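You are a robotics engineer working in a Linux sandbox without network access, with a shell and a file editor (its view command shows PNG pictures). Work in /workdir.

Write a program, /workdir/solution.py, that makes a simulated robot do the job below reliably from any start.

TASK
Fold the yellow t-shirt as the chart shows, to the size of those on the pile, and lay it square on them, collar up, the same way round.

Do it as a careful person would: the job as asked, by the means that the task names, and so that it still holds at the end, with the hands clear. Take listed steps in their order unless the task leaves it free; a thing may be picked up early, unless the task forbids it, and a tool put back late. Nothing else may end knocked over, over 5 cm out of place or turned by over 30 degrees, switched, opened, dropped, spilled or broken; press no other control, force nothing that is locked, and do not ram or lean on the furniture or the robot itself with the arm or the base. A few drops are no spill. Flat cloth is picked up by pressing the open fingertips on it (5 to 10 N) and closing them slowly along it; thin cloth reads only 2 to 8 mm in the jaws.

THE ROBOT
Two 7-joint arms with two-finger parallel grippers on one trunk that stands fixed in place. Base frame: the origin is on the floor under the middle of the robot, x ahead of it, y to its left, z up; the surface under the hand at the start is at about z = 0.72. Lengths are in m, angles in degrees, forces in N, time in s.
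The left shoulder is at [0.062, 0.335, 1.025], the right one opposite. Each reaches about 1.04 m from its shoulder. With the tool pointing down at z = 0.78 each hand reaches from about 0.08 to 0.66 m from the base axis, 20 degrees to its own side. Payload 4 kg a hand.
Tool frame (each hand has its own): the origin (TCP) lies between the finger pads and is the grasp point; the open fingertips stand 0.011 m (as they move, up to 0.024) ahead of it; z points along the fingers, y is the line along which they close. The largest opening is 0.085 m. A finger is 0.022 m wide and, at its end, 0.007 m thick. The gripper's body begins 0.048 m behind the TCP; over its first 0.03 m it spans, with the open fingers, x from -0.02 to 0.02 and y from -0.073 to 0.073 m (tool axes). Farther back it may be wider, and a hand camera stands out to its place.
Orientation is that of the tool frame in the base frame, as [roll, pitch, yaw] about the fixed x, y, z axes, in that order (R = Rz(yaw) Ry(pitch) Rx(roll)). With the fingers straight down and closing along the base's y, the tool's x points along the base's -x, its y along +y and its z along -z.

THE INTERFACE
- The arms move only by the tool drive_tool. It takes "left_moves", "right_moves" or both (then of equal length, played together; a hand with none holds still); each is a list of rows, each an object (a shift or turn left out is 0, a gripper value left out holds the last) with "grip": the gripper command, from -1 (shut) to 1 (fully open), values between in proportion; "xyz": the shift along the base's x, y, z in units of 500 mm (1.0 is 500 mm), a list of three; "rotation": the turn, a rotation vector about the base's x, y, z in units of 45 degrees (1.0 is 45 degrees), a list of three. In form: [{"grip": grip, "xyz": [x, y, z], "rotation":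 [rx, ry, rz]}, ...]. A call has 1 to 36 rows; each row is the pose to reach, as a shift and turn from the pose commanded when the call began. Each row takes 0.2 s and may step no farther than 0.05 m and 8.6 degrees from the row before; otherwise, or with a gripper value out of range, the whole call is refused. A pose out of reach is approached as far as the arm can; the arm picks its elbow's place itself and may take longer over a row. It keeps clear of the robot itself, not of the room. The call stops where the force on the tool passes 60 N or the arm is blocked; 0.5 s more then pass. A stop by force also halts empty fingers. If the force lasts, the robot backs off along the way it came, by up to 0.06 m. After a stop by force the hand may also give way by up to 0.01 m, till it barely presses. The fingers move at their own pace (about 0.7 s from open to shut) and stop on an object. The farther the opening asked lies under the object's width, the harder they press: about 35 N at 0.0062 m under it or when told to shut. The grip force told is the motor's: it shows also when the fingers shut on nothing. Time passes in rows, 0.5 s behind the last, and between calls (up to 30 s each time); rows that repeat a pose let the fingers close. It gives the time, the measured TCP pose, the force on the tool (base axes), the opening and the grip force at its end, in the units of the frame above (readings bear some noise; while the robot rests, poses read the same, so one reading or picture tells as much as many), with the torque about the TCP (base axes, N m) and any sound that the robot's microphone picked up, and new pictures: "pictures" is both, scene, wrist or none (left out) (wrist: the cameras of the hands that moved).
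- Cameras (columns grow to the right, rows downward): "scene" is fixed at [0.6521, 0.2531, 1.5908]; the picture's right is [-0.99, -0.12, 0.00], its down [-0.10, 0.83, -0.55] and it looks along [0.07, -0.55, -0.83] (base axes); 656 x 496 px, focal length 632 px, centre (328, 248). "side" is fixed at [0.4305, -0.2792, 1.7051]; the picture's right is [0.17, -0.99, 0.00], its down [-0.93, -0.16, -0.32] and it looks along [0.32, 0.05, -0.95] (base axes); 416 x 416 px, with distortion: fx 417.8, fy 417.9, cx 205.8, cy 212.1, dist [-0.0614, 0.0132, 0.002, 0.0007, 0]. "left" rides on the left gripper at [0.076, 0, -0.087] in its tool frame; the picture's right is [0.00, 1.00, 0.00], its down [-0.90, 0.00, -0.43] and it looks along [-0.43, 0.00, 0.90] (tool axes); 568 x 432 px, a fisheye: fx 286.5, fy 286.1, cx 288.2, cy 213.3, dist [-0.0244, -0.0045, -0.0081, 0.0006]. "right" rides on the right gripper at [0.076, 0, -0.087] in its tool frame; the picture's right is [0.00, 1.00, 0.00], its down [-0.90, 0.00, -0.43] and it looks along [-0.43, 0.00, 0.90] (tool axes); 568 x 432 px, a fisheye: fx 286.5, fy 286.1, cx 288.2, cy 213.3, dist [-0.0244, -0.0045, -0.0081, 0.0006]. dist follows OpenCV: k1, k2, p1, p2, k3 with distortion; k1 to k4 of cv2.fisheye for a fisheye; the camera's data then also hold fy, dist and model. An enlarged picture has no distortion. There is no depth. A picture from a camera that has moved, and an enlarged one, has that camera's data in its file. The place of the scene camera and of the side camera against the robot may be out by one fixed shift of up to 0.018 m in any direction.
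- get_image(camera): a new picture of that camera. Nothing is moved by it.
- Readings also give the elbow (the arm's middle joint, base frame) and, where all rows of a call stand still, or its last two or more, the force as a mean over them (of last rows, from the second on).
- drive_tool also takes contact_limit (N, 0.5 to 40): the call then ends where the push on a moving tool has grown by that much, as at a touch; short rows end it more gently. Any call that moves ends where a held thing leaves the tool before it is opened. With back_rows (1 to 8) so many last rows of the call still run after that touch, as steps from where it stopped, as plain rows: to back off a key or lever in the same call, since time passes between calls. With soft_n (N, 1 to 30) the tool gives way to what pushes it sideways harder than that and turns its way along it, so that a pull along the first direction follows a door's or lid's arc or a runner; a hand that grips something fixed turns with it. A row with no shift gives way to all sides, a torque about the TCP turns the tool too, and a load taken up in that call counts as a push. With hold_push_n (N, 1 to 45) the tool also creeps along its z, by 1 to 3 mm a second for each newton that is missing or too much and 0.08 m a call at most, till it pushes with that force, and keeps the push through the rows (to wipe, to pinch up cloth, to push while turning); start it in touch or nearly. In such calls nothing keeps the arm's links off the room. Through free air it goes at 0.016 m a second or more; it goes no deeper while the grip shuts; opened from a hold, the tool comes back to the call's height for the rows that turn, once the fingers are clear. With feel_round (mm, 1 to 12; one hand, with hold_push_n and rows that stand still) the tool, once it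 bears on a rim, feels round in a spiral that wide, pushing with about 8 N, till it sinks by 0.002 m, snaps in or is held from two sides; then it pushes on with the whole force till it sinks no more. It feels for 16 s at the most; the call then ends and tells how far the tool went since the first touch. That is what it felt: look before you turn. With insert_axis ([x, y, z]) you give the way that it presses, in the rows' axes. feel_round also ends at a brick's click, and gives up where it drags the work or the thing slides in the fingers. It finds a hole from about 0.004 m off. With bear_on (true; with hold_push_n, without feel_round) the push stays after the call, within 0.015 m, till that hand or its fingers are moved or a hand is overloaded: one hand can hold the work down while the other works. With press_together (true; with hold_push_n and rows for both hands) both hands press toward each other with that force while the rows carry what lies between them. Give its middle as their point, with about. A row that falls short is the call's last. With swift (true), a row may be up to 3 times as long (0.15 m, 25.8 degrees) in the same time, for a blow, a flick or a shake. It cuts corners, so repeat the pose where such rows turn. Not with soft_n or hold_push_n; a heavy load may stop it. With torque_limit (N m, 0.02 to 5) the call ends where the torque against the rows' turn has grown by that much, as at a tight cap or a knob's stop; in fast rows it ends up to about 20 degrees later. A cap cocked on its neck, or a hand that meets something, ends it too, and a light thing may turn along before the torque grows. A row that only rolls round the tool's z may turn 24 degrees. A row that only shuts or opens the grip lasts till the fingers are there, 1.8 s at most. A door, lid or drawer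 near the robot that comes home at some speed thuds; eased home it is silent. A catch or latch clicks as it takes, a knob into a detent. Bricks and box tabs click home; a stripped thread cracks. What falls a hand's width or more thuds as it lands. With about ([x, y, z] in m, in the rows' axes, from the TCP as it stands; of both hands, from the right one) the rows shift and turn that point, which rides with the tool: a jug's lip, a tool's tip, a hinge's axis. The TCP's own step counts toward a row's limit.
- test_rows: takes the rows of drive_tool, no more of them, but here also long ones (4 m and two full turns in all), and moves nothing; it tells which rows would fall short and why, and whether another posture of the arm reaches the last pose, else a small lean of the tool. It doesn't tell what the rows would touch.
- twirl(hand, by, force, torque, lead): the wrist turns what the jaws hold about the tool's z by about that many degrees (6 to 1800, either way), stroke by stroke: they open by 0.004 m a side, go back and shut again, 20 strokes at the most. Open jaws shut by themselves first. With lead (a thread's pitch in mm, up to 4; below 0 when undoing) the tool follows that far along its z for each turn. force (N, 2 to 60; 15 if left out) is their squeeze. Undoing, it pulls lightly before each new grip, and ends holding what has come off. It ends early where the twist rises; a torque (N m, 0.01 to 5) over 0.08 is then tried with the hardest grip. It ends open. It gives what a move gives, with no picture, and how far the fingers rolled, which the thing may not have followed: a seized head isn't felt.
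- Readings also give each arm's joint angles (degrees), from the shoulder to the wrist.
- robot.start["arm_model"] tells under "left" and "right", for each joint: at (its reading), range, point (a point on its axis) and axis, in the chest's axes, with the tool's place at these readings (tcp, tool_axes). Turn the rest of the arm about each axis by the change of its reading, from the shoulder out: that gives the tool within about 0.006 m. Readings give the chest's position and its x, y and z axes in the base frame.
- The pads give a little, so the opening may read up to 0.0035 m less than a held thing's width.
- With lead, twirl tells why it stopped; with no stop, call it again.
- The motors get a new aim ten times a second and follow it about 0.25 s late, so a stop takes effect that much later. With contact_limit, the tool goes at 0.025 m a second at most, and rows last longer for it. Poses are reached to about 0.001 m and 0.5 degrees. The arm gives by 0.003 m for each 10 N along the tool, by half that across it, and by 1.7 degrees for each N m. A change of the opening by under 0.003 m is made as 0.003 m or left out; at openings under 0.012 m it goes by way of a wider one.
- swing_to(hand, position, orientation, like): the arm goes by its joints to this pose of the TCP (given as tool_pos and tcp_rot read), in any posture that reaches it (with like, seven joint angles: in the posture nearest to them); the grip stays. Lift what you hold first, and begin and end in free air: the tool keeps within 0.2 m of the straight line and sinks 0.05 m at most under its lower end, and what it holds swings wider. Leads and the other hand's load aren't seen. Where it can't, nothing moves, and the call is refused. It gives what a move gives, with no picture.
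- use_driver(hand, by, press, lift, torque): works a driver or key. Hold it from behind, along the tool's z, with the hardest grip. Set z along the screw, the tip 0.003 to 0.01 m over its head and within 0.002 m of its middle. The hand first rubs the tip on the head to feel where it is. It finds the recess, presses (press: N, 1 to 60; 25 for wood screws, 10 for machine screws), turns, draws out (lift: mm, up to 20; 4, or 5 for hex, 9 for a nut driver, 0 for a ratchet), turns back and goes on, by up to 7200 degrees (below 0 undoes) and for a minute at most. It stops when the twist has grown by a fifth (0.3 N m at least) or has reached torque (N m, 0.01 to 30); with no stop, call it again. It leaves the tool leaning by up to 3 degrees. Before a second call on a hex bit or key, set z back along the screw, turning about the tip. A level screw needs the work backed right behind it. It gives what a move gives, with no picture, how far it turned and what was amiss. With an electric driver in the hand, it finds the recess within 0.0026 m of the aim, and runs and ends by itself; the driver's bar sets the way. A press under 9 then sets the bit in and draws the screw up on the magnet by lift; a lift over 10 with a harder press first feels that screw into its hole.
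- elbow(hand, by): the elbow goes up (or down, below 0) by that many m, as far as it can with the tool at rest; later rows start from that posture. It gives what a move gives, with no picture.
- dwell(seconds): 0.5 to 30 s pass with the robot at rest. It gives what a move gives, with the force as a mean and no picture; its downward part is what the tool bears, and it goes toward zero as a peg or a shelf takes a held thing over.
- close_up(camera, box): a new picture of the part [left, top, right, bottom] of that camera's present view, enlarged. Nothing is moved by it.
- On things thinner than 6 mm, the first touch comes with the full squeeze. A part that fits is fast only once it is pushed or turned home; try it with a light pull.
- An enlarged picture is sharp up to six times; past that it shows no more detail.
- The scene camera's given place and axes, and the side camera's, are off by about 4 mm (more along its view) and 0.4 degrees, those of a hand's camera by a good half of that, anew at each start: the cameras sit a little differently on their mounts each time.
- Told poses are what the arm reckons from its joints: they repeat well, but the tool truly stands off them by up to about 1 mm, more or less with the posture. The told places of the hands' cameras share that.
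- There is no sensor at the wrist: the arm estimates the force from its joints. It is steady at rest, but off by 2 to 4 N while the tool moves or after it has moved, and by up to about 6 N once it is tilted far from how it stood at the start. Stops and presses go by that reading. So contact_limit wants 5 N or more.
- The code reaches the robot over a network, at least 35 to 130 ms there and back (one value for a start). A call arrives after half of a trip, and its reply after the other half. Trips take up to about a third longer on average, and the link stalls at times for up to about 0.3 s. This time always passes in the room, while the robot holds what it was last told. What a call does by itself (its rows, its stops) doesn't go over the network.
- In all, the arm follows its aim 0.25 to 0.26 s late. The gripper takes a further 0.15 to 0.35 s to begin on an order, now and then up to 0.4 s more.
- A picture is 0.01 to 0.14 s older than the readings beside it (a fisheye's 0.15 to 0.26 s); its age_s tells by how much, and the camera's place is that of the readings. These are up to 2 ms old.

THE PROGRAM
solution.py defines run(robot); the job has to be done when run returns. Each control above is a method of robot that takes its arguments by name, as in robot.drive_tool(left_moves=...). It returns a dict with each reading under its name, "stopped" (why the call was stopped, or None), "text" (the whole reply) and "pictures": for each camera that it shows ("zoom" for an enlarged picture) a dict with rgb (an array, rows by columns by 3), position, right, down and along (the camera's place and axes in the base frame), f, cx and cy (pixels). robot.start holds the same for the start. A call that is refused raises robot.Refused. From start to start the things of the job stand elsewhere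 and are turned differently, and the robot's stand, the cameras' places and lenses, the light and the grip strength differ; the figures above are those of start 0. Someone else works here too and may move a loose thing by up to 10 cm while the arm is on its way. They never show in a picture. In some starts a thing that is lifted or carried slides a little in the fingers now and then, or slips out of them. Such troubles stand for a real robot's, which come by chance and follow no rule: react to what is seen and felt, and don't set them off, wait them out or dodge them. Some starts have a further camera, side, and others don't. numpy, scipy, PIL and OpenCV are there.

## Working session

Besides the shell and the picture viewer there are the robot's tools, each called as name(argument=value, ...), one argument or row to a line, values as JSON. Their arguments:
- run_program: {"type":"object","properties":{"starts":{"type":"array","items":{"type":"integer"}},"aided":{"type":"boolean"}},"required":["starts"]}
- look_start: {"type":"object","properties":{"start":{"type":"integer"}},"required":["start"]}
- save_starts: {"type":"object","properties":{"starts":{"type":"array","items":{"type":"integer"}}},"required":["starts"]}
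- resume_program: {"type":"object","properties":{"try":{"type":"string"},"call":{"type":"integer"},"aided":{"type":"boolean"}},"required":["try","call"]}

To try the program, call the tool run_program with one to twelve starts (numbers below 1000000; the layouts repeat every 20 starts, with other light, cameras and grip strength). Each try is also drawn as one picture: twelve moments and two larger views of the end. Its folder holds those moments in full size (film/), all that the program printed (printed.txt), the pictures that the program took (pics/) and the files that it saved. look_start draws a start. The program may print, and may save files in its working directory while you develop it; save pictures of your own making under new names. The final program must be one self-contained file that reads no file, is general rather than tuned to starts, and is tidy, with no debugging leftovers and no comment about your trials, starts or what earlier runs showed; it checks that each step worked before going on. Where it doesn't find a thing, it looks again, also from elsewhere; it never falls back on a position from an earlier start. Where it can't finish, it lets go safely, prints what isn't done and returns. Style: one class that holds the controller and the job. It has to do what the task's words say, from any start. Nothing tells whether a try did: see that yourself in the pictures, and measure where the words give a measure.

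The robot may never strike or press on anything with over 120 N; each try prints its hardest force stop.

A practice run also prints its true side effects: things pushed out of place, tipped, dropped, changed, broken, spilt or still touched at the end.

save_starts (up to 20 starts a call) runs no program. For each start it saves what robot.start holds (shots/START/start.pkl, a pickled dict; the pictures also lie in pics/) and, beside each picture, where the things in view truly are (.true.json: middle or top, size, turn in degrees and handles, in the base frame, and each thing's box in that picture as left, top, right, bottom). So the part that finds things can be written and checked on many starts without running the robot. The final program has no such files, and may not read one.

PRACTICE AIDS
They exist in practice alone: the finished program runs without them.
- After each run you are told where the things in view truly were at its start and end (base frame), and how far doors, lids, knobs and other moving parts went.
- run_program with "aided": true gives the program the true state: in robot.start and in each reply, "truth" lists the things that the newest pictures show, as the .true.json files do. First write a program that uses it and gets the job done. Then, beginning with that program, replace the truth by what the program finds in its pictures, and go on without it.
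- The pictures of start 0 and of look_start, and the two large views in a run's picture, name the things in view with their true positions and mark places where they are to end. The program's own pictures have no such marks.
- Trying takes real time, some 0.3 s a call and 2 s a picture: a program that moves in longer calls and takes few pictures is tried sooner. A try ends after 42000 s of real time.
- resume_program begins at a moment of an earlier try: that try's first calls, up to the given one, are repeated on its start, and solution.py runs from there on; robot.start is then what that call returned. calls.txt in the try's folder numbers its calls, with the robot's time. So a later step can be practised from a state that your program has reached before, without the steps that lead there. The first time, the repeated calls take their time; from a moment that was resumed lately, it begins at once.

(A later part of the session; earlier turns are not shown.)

```bash
cd /workdir && cat dev/devlog.py dev/stacks.py dev/stackview.py dev/detail.py dev/mk.sh dev/e15.py; ls runs | tail -30; cat /tmp/zr.py /tmp/al.py; nproc; free -g
```

```text
# ---------------- dev ----------------
import builtins,time,os,re,pickle,inspect,traceback
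LOG=open('log.txt','w'); T0=time.time(); CAP=[80*60]; NOTES=[]
class TimeUp(Exception): pass
def log(*a): builtins.print(*a,file=LOG,flush=True)
def start_no(): return int(re.search(r'start(\d+)',os.getcwd()).group(1))
def r3(a): return '('+','.join(('%.3f'%x).replace('0.','.',1) if abs(x)<1 else '%.3f'%x for x in np.ravel(a))+')'
def r0(a): return '('+','.join('%.0f'%x for x in np.ravel(a))+')'
def wrapm(name):
    def deco(f):
        old=getattr(ShirtFolder,name); static=isinstance(inspect.getattr_static(ShirtFolder,name),staticmethod)
        setattr(ShirtFolder,name,staticmethod(lambda *a,**k:f(old,*a,**k)) if static else (lambda *a,**k:f(old,*a,**k))); return f
    return deco
def hem_of(o): return np.median([end_of(o,t,-1) for t in np.linspace(-0.11,0.11,7)])
def caller(skip=()):
    f=inspect.currentframe().f_back
    while f.f_code.co_name in('<lambda>','<genexpr>','<dictcomp>','move','go','drive','go_pairs','_','carry_over','arrives','travel','<listcomp>',*skip): f=f.f_back
    return f.f_code.co_name
def dump(d): pickle.dump((d.lane,d.pile,NOTES),open('notes.pkl','wb'))
@wrapm('drive')
def _(old,self,rows,**o):
    if time.time()-T0>CAP[0]: raise TimeUp()
    t0=time.time(); ok=old(self,rows,**o); r=self.reply; who=caller()
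    if who not in('look_from','approach','survey') or not ok: self.did=who if who in('lay_across','let_go') else getattr(self,'did','')
    log(' %s %dr %.0fs t=%.0f'%(who,len(next(iter(rows.values()))),time.time()-t0,r['clock']),*['%s%s F%s w%.1f J%s'%(h[0].upper(),r3(self.measured(h,rows[h][-1].width).tip),r0(r[h+'_ft_force']),r[h+'_grip_width']*1000,r0(r[h+'_joint angles'])) for h in rows])
    if not ok and not(o and 'changed by as much' in (r['stopped'] or '')): log('  !!',[r3(p[-1].tip) for p in rows.values()],r['stopped'],'|',' '.join(l for l in r['text'].split('\n') if not l.startswith(('left_','right_','chest','clock','truth')))[:300])
    return ok
@wrapm('swing')
def _(old,self,hand,pose):
    t0=time.time(); ok=old(self,hand,pose); r=self.reply
    log(' swing %.0fs t=%.0f'%(time.time()-t0,r['clock']),hand,ok,r0(r[hand+'_joint angles']),'' if ok else r['text'][-300:]); return ok
def picture(self,hand):
    o=self.robot.get_image(camera=hand); self.truth=o.get('truth',[]); self.cam=hand; return {**o['pictures'][hand],'fingers_shut':self.aim[hand].width<0.01}
ShirtFolder.picture=picture
def note(d,tag,box=(149,0,429,280),frame=None):
    T=[t for t in getattr(d,'truth',[]) if 'lies_open' in t]; F=d.lane if frame is None else frame
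    if T:
        T=T[0]; log('TRUTH',tag,'open',T['lies_open'],'top',T['top_z'],'own',[r3(local(d.lane,p[:2])) for p in T['own_corners']],'neck',r3(local(d.lane,T['neck'][:2])) if 'neck' in T else None)
        if frame is not None: log('STACK',tag,'centre',r3(local(d.pile,T['centre'][:2])),'corners',[r3(local(d.pile,p[:2])) for p in T['corners']],'neck',r3(local(d.pile,T['neck'][:2])),{k:v for k,v in T.items() if k not in('name','centre','corners','own_corners','neck','box')},[(r3(local(d.pile,t['centre'][:2])),round(wrap(t['yaw']+90-d.pile[2]))) for t in d.truth if t['name'].startswith('folded')])
    else: log('TRUTH',tag,'open 0 top 0 own',['(0,0)']*4,'neck (0,0)')
    ZOOMS[0]+=1; d.robot.close_up(camera=d.cam,box=list(box)); NOTES.append(dict(tag=tag,spots=[],frame=F if frame is None else np.append(place(frame,-0.2),frame[2]))); dump(d)
@wrapm('survey')
def _(old,d):
    old(d); log('PILE',r3(d.pile),'EDGE',r3(d.edge),'LANE',r3(d.lane),r3(d.margins),'SHIRT',r3(d.shirt_at)); d.did='heap'
@wrapm('see_shirt')
def _(old,d,*a,**k):
    s=old(d,*a,**k); who=caller(); note(d,d.did if who in('spread','work') else {'fold_side':'side','fold':'hem','see_packet':'yaw'}.get(who,who)); return s
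@wrapm('collar_end')
def _(old,d,frame,top,f):
    c=old(d,frame,top,f); log('COLLAR',r3(local(frame,c)-(top,0))); return c
@wrapm('choose_hold')
def _(old,d,shirt,last,lay,misses):
    st,g=old(d,shirt,last,lay,misses); d.did='slide' if st is None else 'H' if st is BY_HEAP else 'F' if st is BY_HEM else 'T' if st is BY_TOP else 'N'; log('HOLD',d.did,'lay',lay,'misses',misses,'match %.2f area %.3f'%(match_shirt(shirt)[1],shirt.area)); return st,g
@wrapm('hold_up')
def _(old,d,st):
    a=np.linalg.norm(d.aim['left'].tip-d.aim['right'].tip)/2; h=old(d,st); log('HALF %.3f -> %.3f'%(a,h)); return h
@wrapm('lies_ready')
def _(old,d,shirt,lee):
    f=old(d,shirt,lee); fr,e=fit_shirt(shirt,d.lane[2])
    if e<0.015: log('FIT',f is not None,r3(local(d.lane,fr[:2])),'%.0f'%(fr[2]-d.lane[2]),'err %.4f hem %.3f'%(e,hem_of(local(fr,shirt.points))))
    return f
@wrapm('pinch')
def _(old,self,grips,*a,**k):
    if NOTES: NOTES[-1]['spots']+=[g[1].tip[:2] for g in grips.values()]; dump(self)
    log('GRIPS',*['%s f%.0f s%s'%(h[0],g[0].facing,r0(g[0].slant)) for h,g in grips.items()]); return old(self,grips,*a,**k)
@wrapm('loose_ends')
def _(old,P,side):
    e=old(P,side); log('EDGES',side,[r0([1000*outermost(P,s,k) for s in np.arange(0.02,0.43,0.04)]) for k in(1,-1)],r3(e),'hem %.3f'%hem_of(P)); return e
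@wrapm('check_strip')
def _(old,b,shirt):
    log('STRIP',r3(b.frame),r3(b[1:3]),'over',r0(1000*overhang(b)))
    try: old(b,shirt)
    except Setback:
        if STRICT[0] or b.width>0.23: raise
@wrapm('check_packet')
def _(old,p):
    log('PACKET',r3(p.frame),r3(p[1:3]),'over',r0(1000*overhang(p)))
    try: old(p)
    except Setback:
        if STRICT[0] or p.length>0.26 or p.width>0.23: raise
@wrapm('plan_transfer')
def _(old,d,p,bite):
    o=old(d,p,bite); log('TRANSFER',*['%s %s h%.3f f%.0f s%s'%(h[0],r3(local(d.pile,q.tip[:2])),height_of(q)-PILE_HEIGHT,q.facing-d.pile[2],r0(local((0,0,d.pile[2]),q.slant))) for h,q in o[2][-1].items()]); return o
STRICT=[True]
ZOOMS=[0]
@wrapm('look_from')
def _(old,d,hand,*a):
    p=old(d,hand,*a)
    if getattr(d,'detail',0):
        c,r,_=project(p,np.array([above(x,0.06) for x in rectangle(d.pile,0.30,0.26)])); m=np.array([c.max()+c.min(),r.max()+r.min()])/2; h=max(np.ptp(c),np.ptp(r))/2
        ZOOMS[0]+=1; log('DETAIL',ZOOMS[0]); d.robot.close_up(camera=hand,box=[int(x) for x in np.clip([*(m-h),*(m+h)],0,[567,431,567,431])])
    return p
@wrapm('see_stack')
def _(old,d):
    d.detail=caller()=='stack'; o=old(d); h=o.heights; det=d.detail; d.detail=0
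    log('OVER',r0(1000*overhang(Box(d.pile,*PILE_SIZE,local(d.pile,o.whole.points)))),o.whole.ink is not None,len(h),*(('H',r0(1000*np.percentile(h,[50,99.5,100])),'edges',r0(1000*edges_of(o)),'neck',None if o.neck is None else r0(1000*o.neck),'smooth',d.wants_smoothing(o),'square',[bool(d.lies_square(o,l)) for l in(0,.003,.006)]) if len(h) else ()),'%.0f min'%((time.time()-T0)/60)); note(d,'end' if det else 'cleared',(174,40,404,270),d.pile); return o
@wrapm('find_pile_again')
def _(old,d):
    old(d); log('PILE2',r3(d.pile))
_init=Setback.__init__
def _i(self,*a):
    _init(self,*a)
    if not isinstance(self,OutOfReach): log('SETBACK',*a)
Setback.__init__=_i
@wrapm('let_go')
def _(old,d):
    import sys; e=sys.exc_info()[1]
    if isinstance(e,OutOfReach): log('SETBACK reach',e,[f.name for f in traceback.extract_tb(e.__traceback__) if f.name[0] not in '<_'])
    old(d)
_run=run
def run(robot):
    try: setup(robot); _run(robot); log('END %.0f min'%((time.time()-T0)/60))
    except TimeUp: log('TIMEUP')
    except Exception: log(traceback.format_exc()); print('EXC')
import sys; sys.path.insert(0,'/workdir/dev')
from lib import *
def stacks(pat='0[12][0-9]'):
    out=[]
    for D in [x for x in sorted(glob.glob(f'/workdir/runs/{pat}_start*')) if x.split('/')[-1]>='016']:
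        notes=pickle.load(open(D+'/notes.pkl','rb'))[2]; P=sorted(glob.glob(D+'/pics/*.png')); Z=[i for i,f in enumerate(P) if 'zoom' in f]
        logs=[l for l in open(D+'/log.txt') if l.startswith('STACK end')]
        for k,e in enumerate([i for i,x in enumerate(notes) if x['tag']=='end']):
            fr=notes[e]['frame']; pile=np.append(place(fr,0.2),fr[2]); i=Z[e]; c=f'/tmp/stack_{D[-11:]}_{k}.pkl'.replace('//','/').replace('_/','_')
            if not os.path.exists(c):
                pics=[load(f) for f in P[i-(4 if D.split('/')[-1]>='019' else 3):i]]; view=top_view(pics[-1],pile[:2],0.2,0.002,PILE_HEIGHT+0.01)
                pickle.dump((tuple(view),relief(pics,view)),open(c,'wb'))
            v,h=pickle.load(open(c,'rb')); view=View(*v); l=logs[k]
            nums=lambda s:np.array([list(map(float,x.split(','))) for x in re.findall(r'\((-?[\d.]+,-?[\d.]+)\)',s)])
            N=nums(l); out.append(dict(name=D.split('/')[-1].replace('_start','_')+':%d'%k,pile=pile,stack=sight_of(view,view.cloth|view.ink),heights=h,centre=N[0],corners=N[1:5],neck=N[5],top=float(re.search(r"top_z': ([\d.]+)",l).group(1)),zoom=P[i],details=sorted(glob.glob(D+'/detail/*.png'))[4*k:4*k+4],pics=P[i-(4 if D.split("/")[-1]>="019" else 3):i]))
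    return out
if __name__=='__main__':
    for s in stacks(): print(s['name'],s['top'],local(s['pile'],s['stack'].ink) if s['stack'].ink is not None else None,s['neck'])
import sys; sys.path.insert(0,'/workdir/dev')
from stacks import *
def tile(s,W=260):
    p=load(s['pics'][-1]); pile=s['pile']; st=np.linspace(0.17,-0.17,W)
    S,T=np.meshgrid(st,st,indexing='ij'); xy=place(pile,S,T)
    c,r,_=project(p,np.dstack([xy,np.full(S.shape,TABLE_Z+0.06)])); im=cv2.remap(p['rgb'][:,:,::-1].copy(),c.astype('f4'),r.astype('f4'),cv2.INTER_CUBIC)
    h=sample(s['stack'].view,s['heights'],xy); hm=cv2.applyColorMap(np.uint8(np.clip((h-0.03)/0.07,0,1)*255),cv2.COLORMAP_TURBO)
    px=lambda P:np.round((0.17-np.asarray(P)[:,::-1])/0.34*(W-1)).astype(np.int32)
    for i in(im,hm):
        cv2.polylines(i,[px(rectangle((0,0,0),*PILE_SIZE))],True,(255,255,255),1); cv2.polylines(i,[px(s['corners'])],True,(0,0,255),1); cv2.circle(i,tuple(map(int,px([s['neck']])[0])),3,(255,0,255),-1)
    cv2.putText(im,s['name']+' %.3f'%s['top'],(2,12),0,.45,(0,0,0),1); return np.vstack([im,hm])
if __name__=='__main__':
    S=[s for s in stacks() if any(re.fullmatch(a,s['name']) for a in sys.argv[1:])]; T=[tile(s) for s in S]; n=6
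    while len(T)%n and len(T)>n: T.append(T[0]*0)
    cv2.imwrite('/tmp/a.png',np.vstack([np.hstack(T[i:i+n]) for i in range(0,len(T),n)]))
import glob,os,re,sys,shutil
for D in glob.glob(f'/workdir/runs/{sys.argv[1]}_start*'):
    if os.path.exists(D+'/detail'): continue
    os.makedirs(D+'/detail'); Z=sorted(glob.glob(D+'/pics/*zoom*.png'))
    for l in open(D+'/log.txt'):
        if l.startswith('DETAIL'):
            f=Z[int(l.split()[1])-1]
            for g in glob.glob(f[:-4]+'.*'): shutil.move(g,D+'/detail/')
#!/bin/bash
cd /workdir; cat src/[0-8]*.py dev/devlog.py "$@" > solution.py

def setup(robot):
    CAP[0]=170*60
017_start44
017_start48
017_start50
017_start53
017_start55
017_start60
018_start61
018_start64
018_start69
018_start73
018_start76
018_start77
018_start80
018_start83
019_start167
019_start62
019_start65
019_start66
019_start71
019_start74
019_start78
019_start89
020_start103
020_start68
020_start70
020_start72
020_start75
020_start79
020_start94
020_start97
import sys; sys.path.insert(0,'/workdir/dev')
from stacks import *
def relief2(pictures,details,view,pre=0.8,hp=5,norm=2,win=3,thr=0.3):
    def blurred(image, sigma): return cv2.GaussianBlur(image, (0, 0), sigma)
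    def on_cloth(picture, flat, height):
        camera = picture["position"]
        behind = camera[:2] + (places - camera[:2]) / (1 - height / (camera[2] - TABLE_Z))
        return sample(flat, flat.cloth | ~flat.seen, behind) > 0.5
    places = cells_of(view, np.ones_like(view.seen)).reshape(*view.seen.shape, 2)
    flats = [top_view(picture, places.mean((0, 1)), 0.3, 0.002, 0) for picture in pictures]
    flats = [flat._replace(cloth=morph(ndimage.binary_fill_holes(flat.cloth | flat.ink), cv2.MORPH_DILATE, 1)) for flat in flats]
    sh=[np.log(blurred(p['rgb'].astype('f4').sum(2),pre)+10) for p in details]
    grains = [s - blurred(s, hp) for s in sh]
    heights = np.arange(0.02, 0.12, 0.002); A=[]
    for height in heights:
        seen = [laid_out(g, p, places, height) for p, g in zip(details, grains)]
        seen = [g / np.sqrt(blurred(g ** 2, norm) + 1e-5) for g in seen]
        inside = np.all([on_cloth(p, f, height) for p, f in zip(pictures, flats)], 0)
        A.append(inside * blurred(np.mean([a * b for a, b in itertools.combinations(seen, 2)], 0), win))
    return np.where(np.max(A, 0) > thr, heights[np.argmax(A, 0)], 0.0),np.max(A,0)
if __name__=='__main__':
  T=[]
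  for s in stacks('020'):
    pics=[load(f) for f in s['pics']]; det=[load(f) for f in s['details']]; view=top_view(pics[-1],s['pile'][:2],0.16,0.0013,PILE_HEIGHT+.01); out=[]; col=[]
    st=np.linspace(0.14,-0.14,170); xy=place(s['pile'],*np.meshgrid(st,st,indexing='ij'))
    col.append(laid_out(det[-1]['rgb'][:,:,::-1].copy(),det[-1],xy,0.066))
    for kw in(dict(pre=1.5,hp=8,norm=3,win=4),dict(pre=1.0,hp=5,norm=2,win=2.5,thr=.45)):
        h,A=relief2(pics,det,view,**kw); m=largest(morph(h>0.05,cv2.MORPH_OPEN,3)); hh=h[m]-PILE_HEIGHT
        out.append('%s A%.2f'%(np.round(1000*np.percentile(hh,[50,99.5,99.9,100])),np.median(A[m])))
        col.append(cv2.applyColorMap(np.uint8(np.clip((sample(view,h,xy)-0.03)/0.07,0,1)*255),cv2.COLORMAP_TURBO))
    print('%-10s top %.0f'%(s['name'],1000*(s['top']-.761)),*out,det[0]['rgb'].shape,round(det[0]['f']),flush=True); T.append(np.vstack(col))
  T.append(T[0]*0); cv2.imwrite('/tmp/a.png',np.vstack([np.hstack(T[:9]),np.hstack(T[9:18])]))
import sys; sys.path.insert(0,'/workdir/dev')
from stacks import *
for s in stacks('020'):
    pics=[load(f) for f in s['pics']]; view=s['stack'].view; h=s['heights']; m=h>0.05; hm=np.median(h[m])
    hh=np.where(m,h,hm); hh=cv2.GaussianBlur(hh,(0,0),3)
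    pl=cells_of(view,np.ones_like(m)).reshape(*m.shape,2); G=[]
    for p in pics:
        sh=shade_of(p); g=cv2.remap(sh-cv2.GaussianBlur(sh,(0,0),4),*np.float32(project(p,np.dstack([pl,TABLE_Z+hh]))[:2]),cv2.INTER_LINEAR)
        G.append((g/np.sqrt(cv2.GaussianBlur(g*g,(0,0),2)+1e-5)*morph(m,cv2.MORPH_ERODE,5)).astype('f4'))
    o=[]
    for g in G[:3]:
        R=cv2.matchTemplate(g,G[3][8:-8,8:-8],cv2.TM_CCORR_NORMED); R=cv2.resize(R,(17*8,17*8),interpolation=cv2.INTER_CUBIC); ij=np.array(np.unravel_index(R.argmax(),R.shape)); o.append('%.2f %s'%(R.max(),np.round(((ij+.5)/8-8.5)*2,1)))
    print(s['name'],*o,[round(p['position'][2],3) for p in pics])
2
               total        used        free      shared  buff/cache   available
Mem:               3           0           3           0           0           3
Swap:              0           0           0
```

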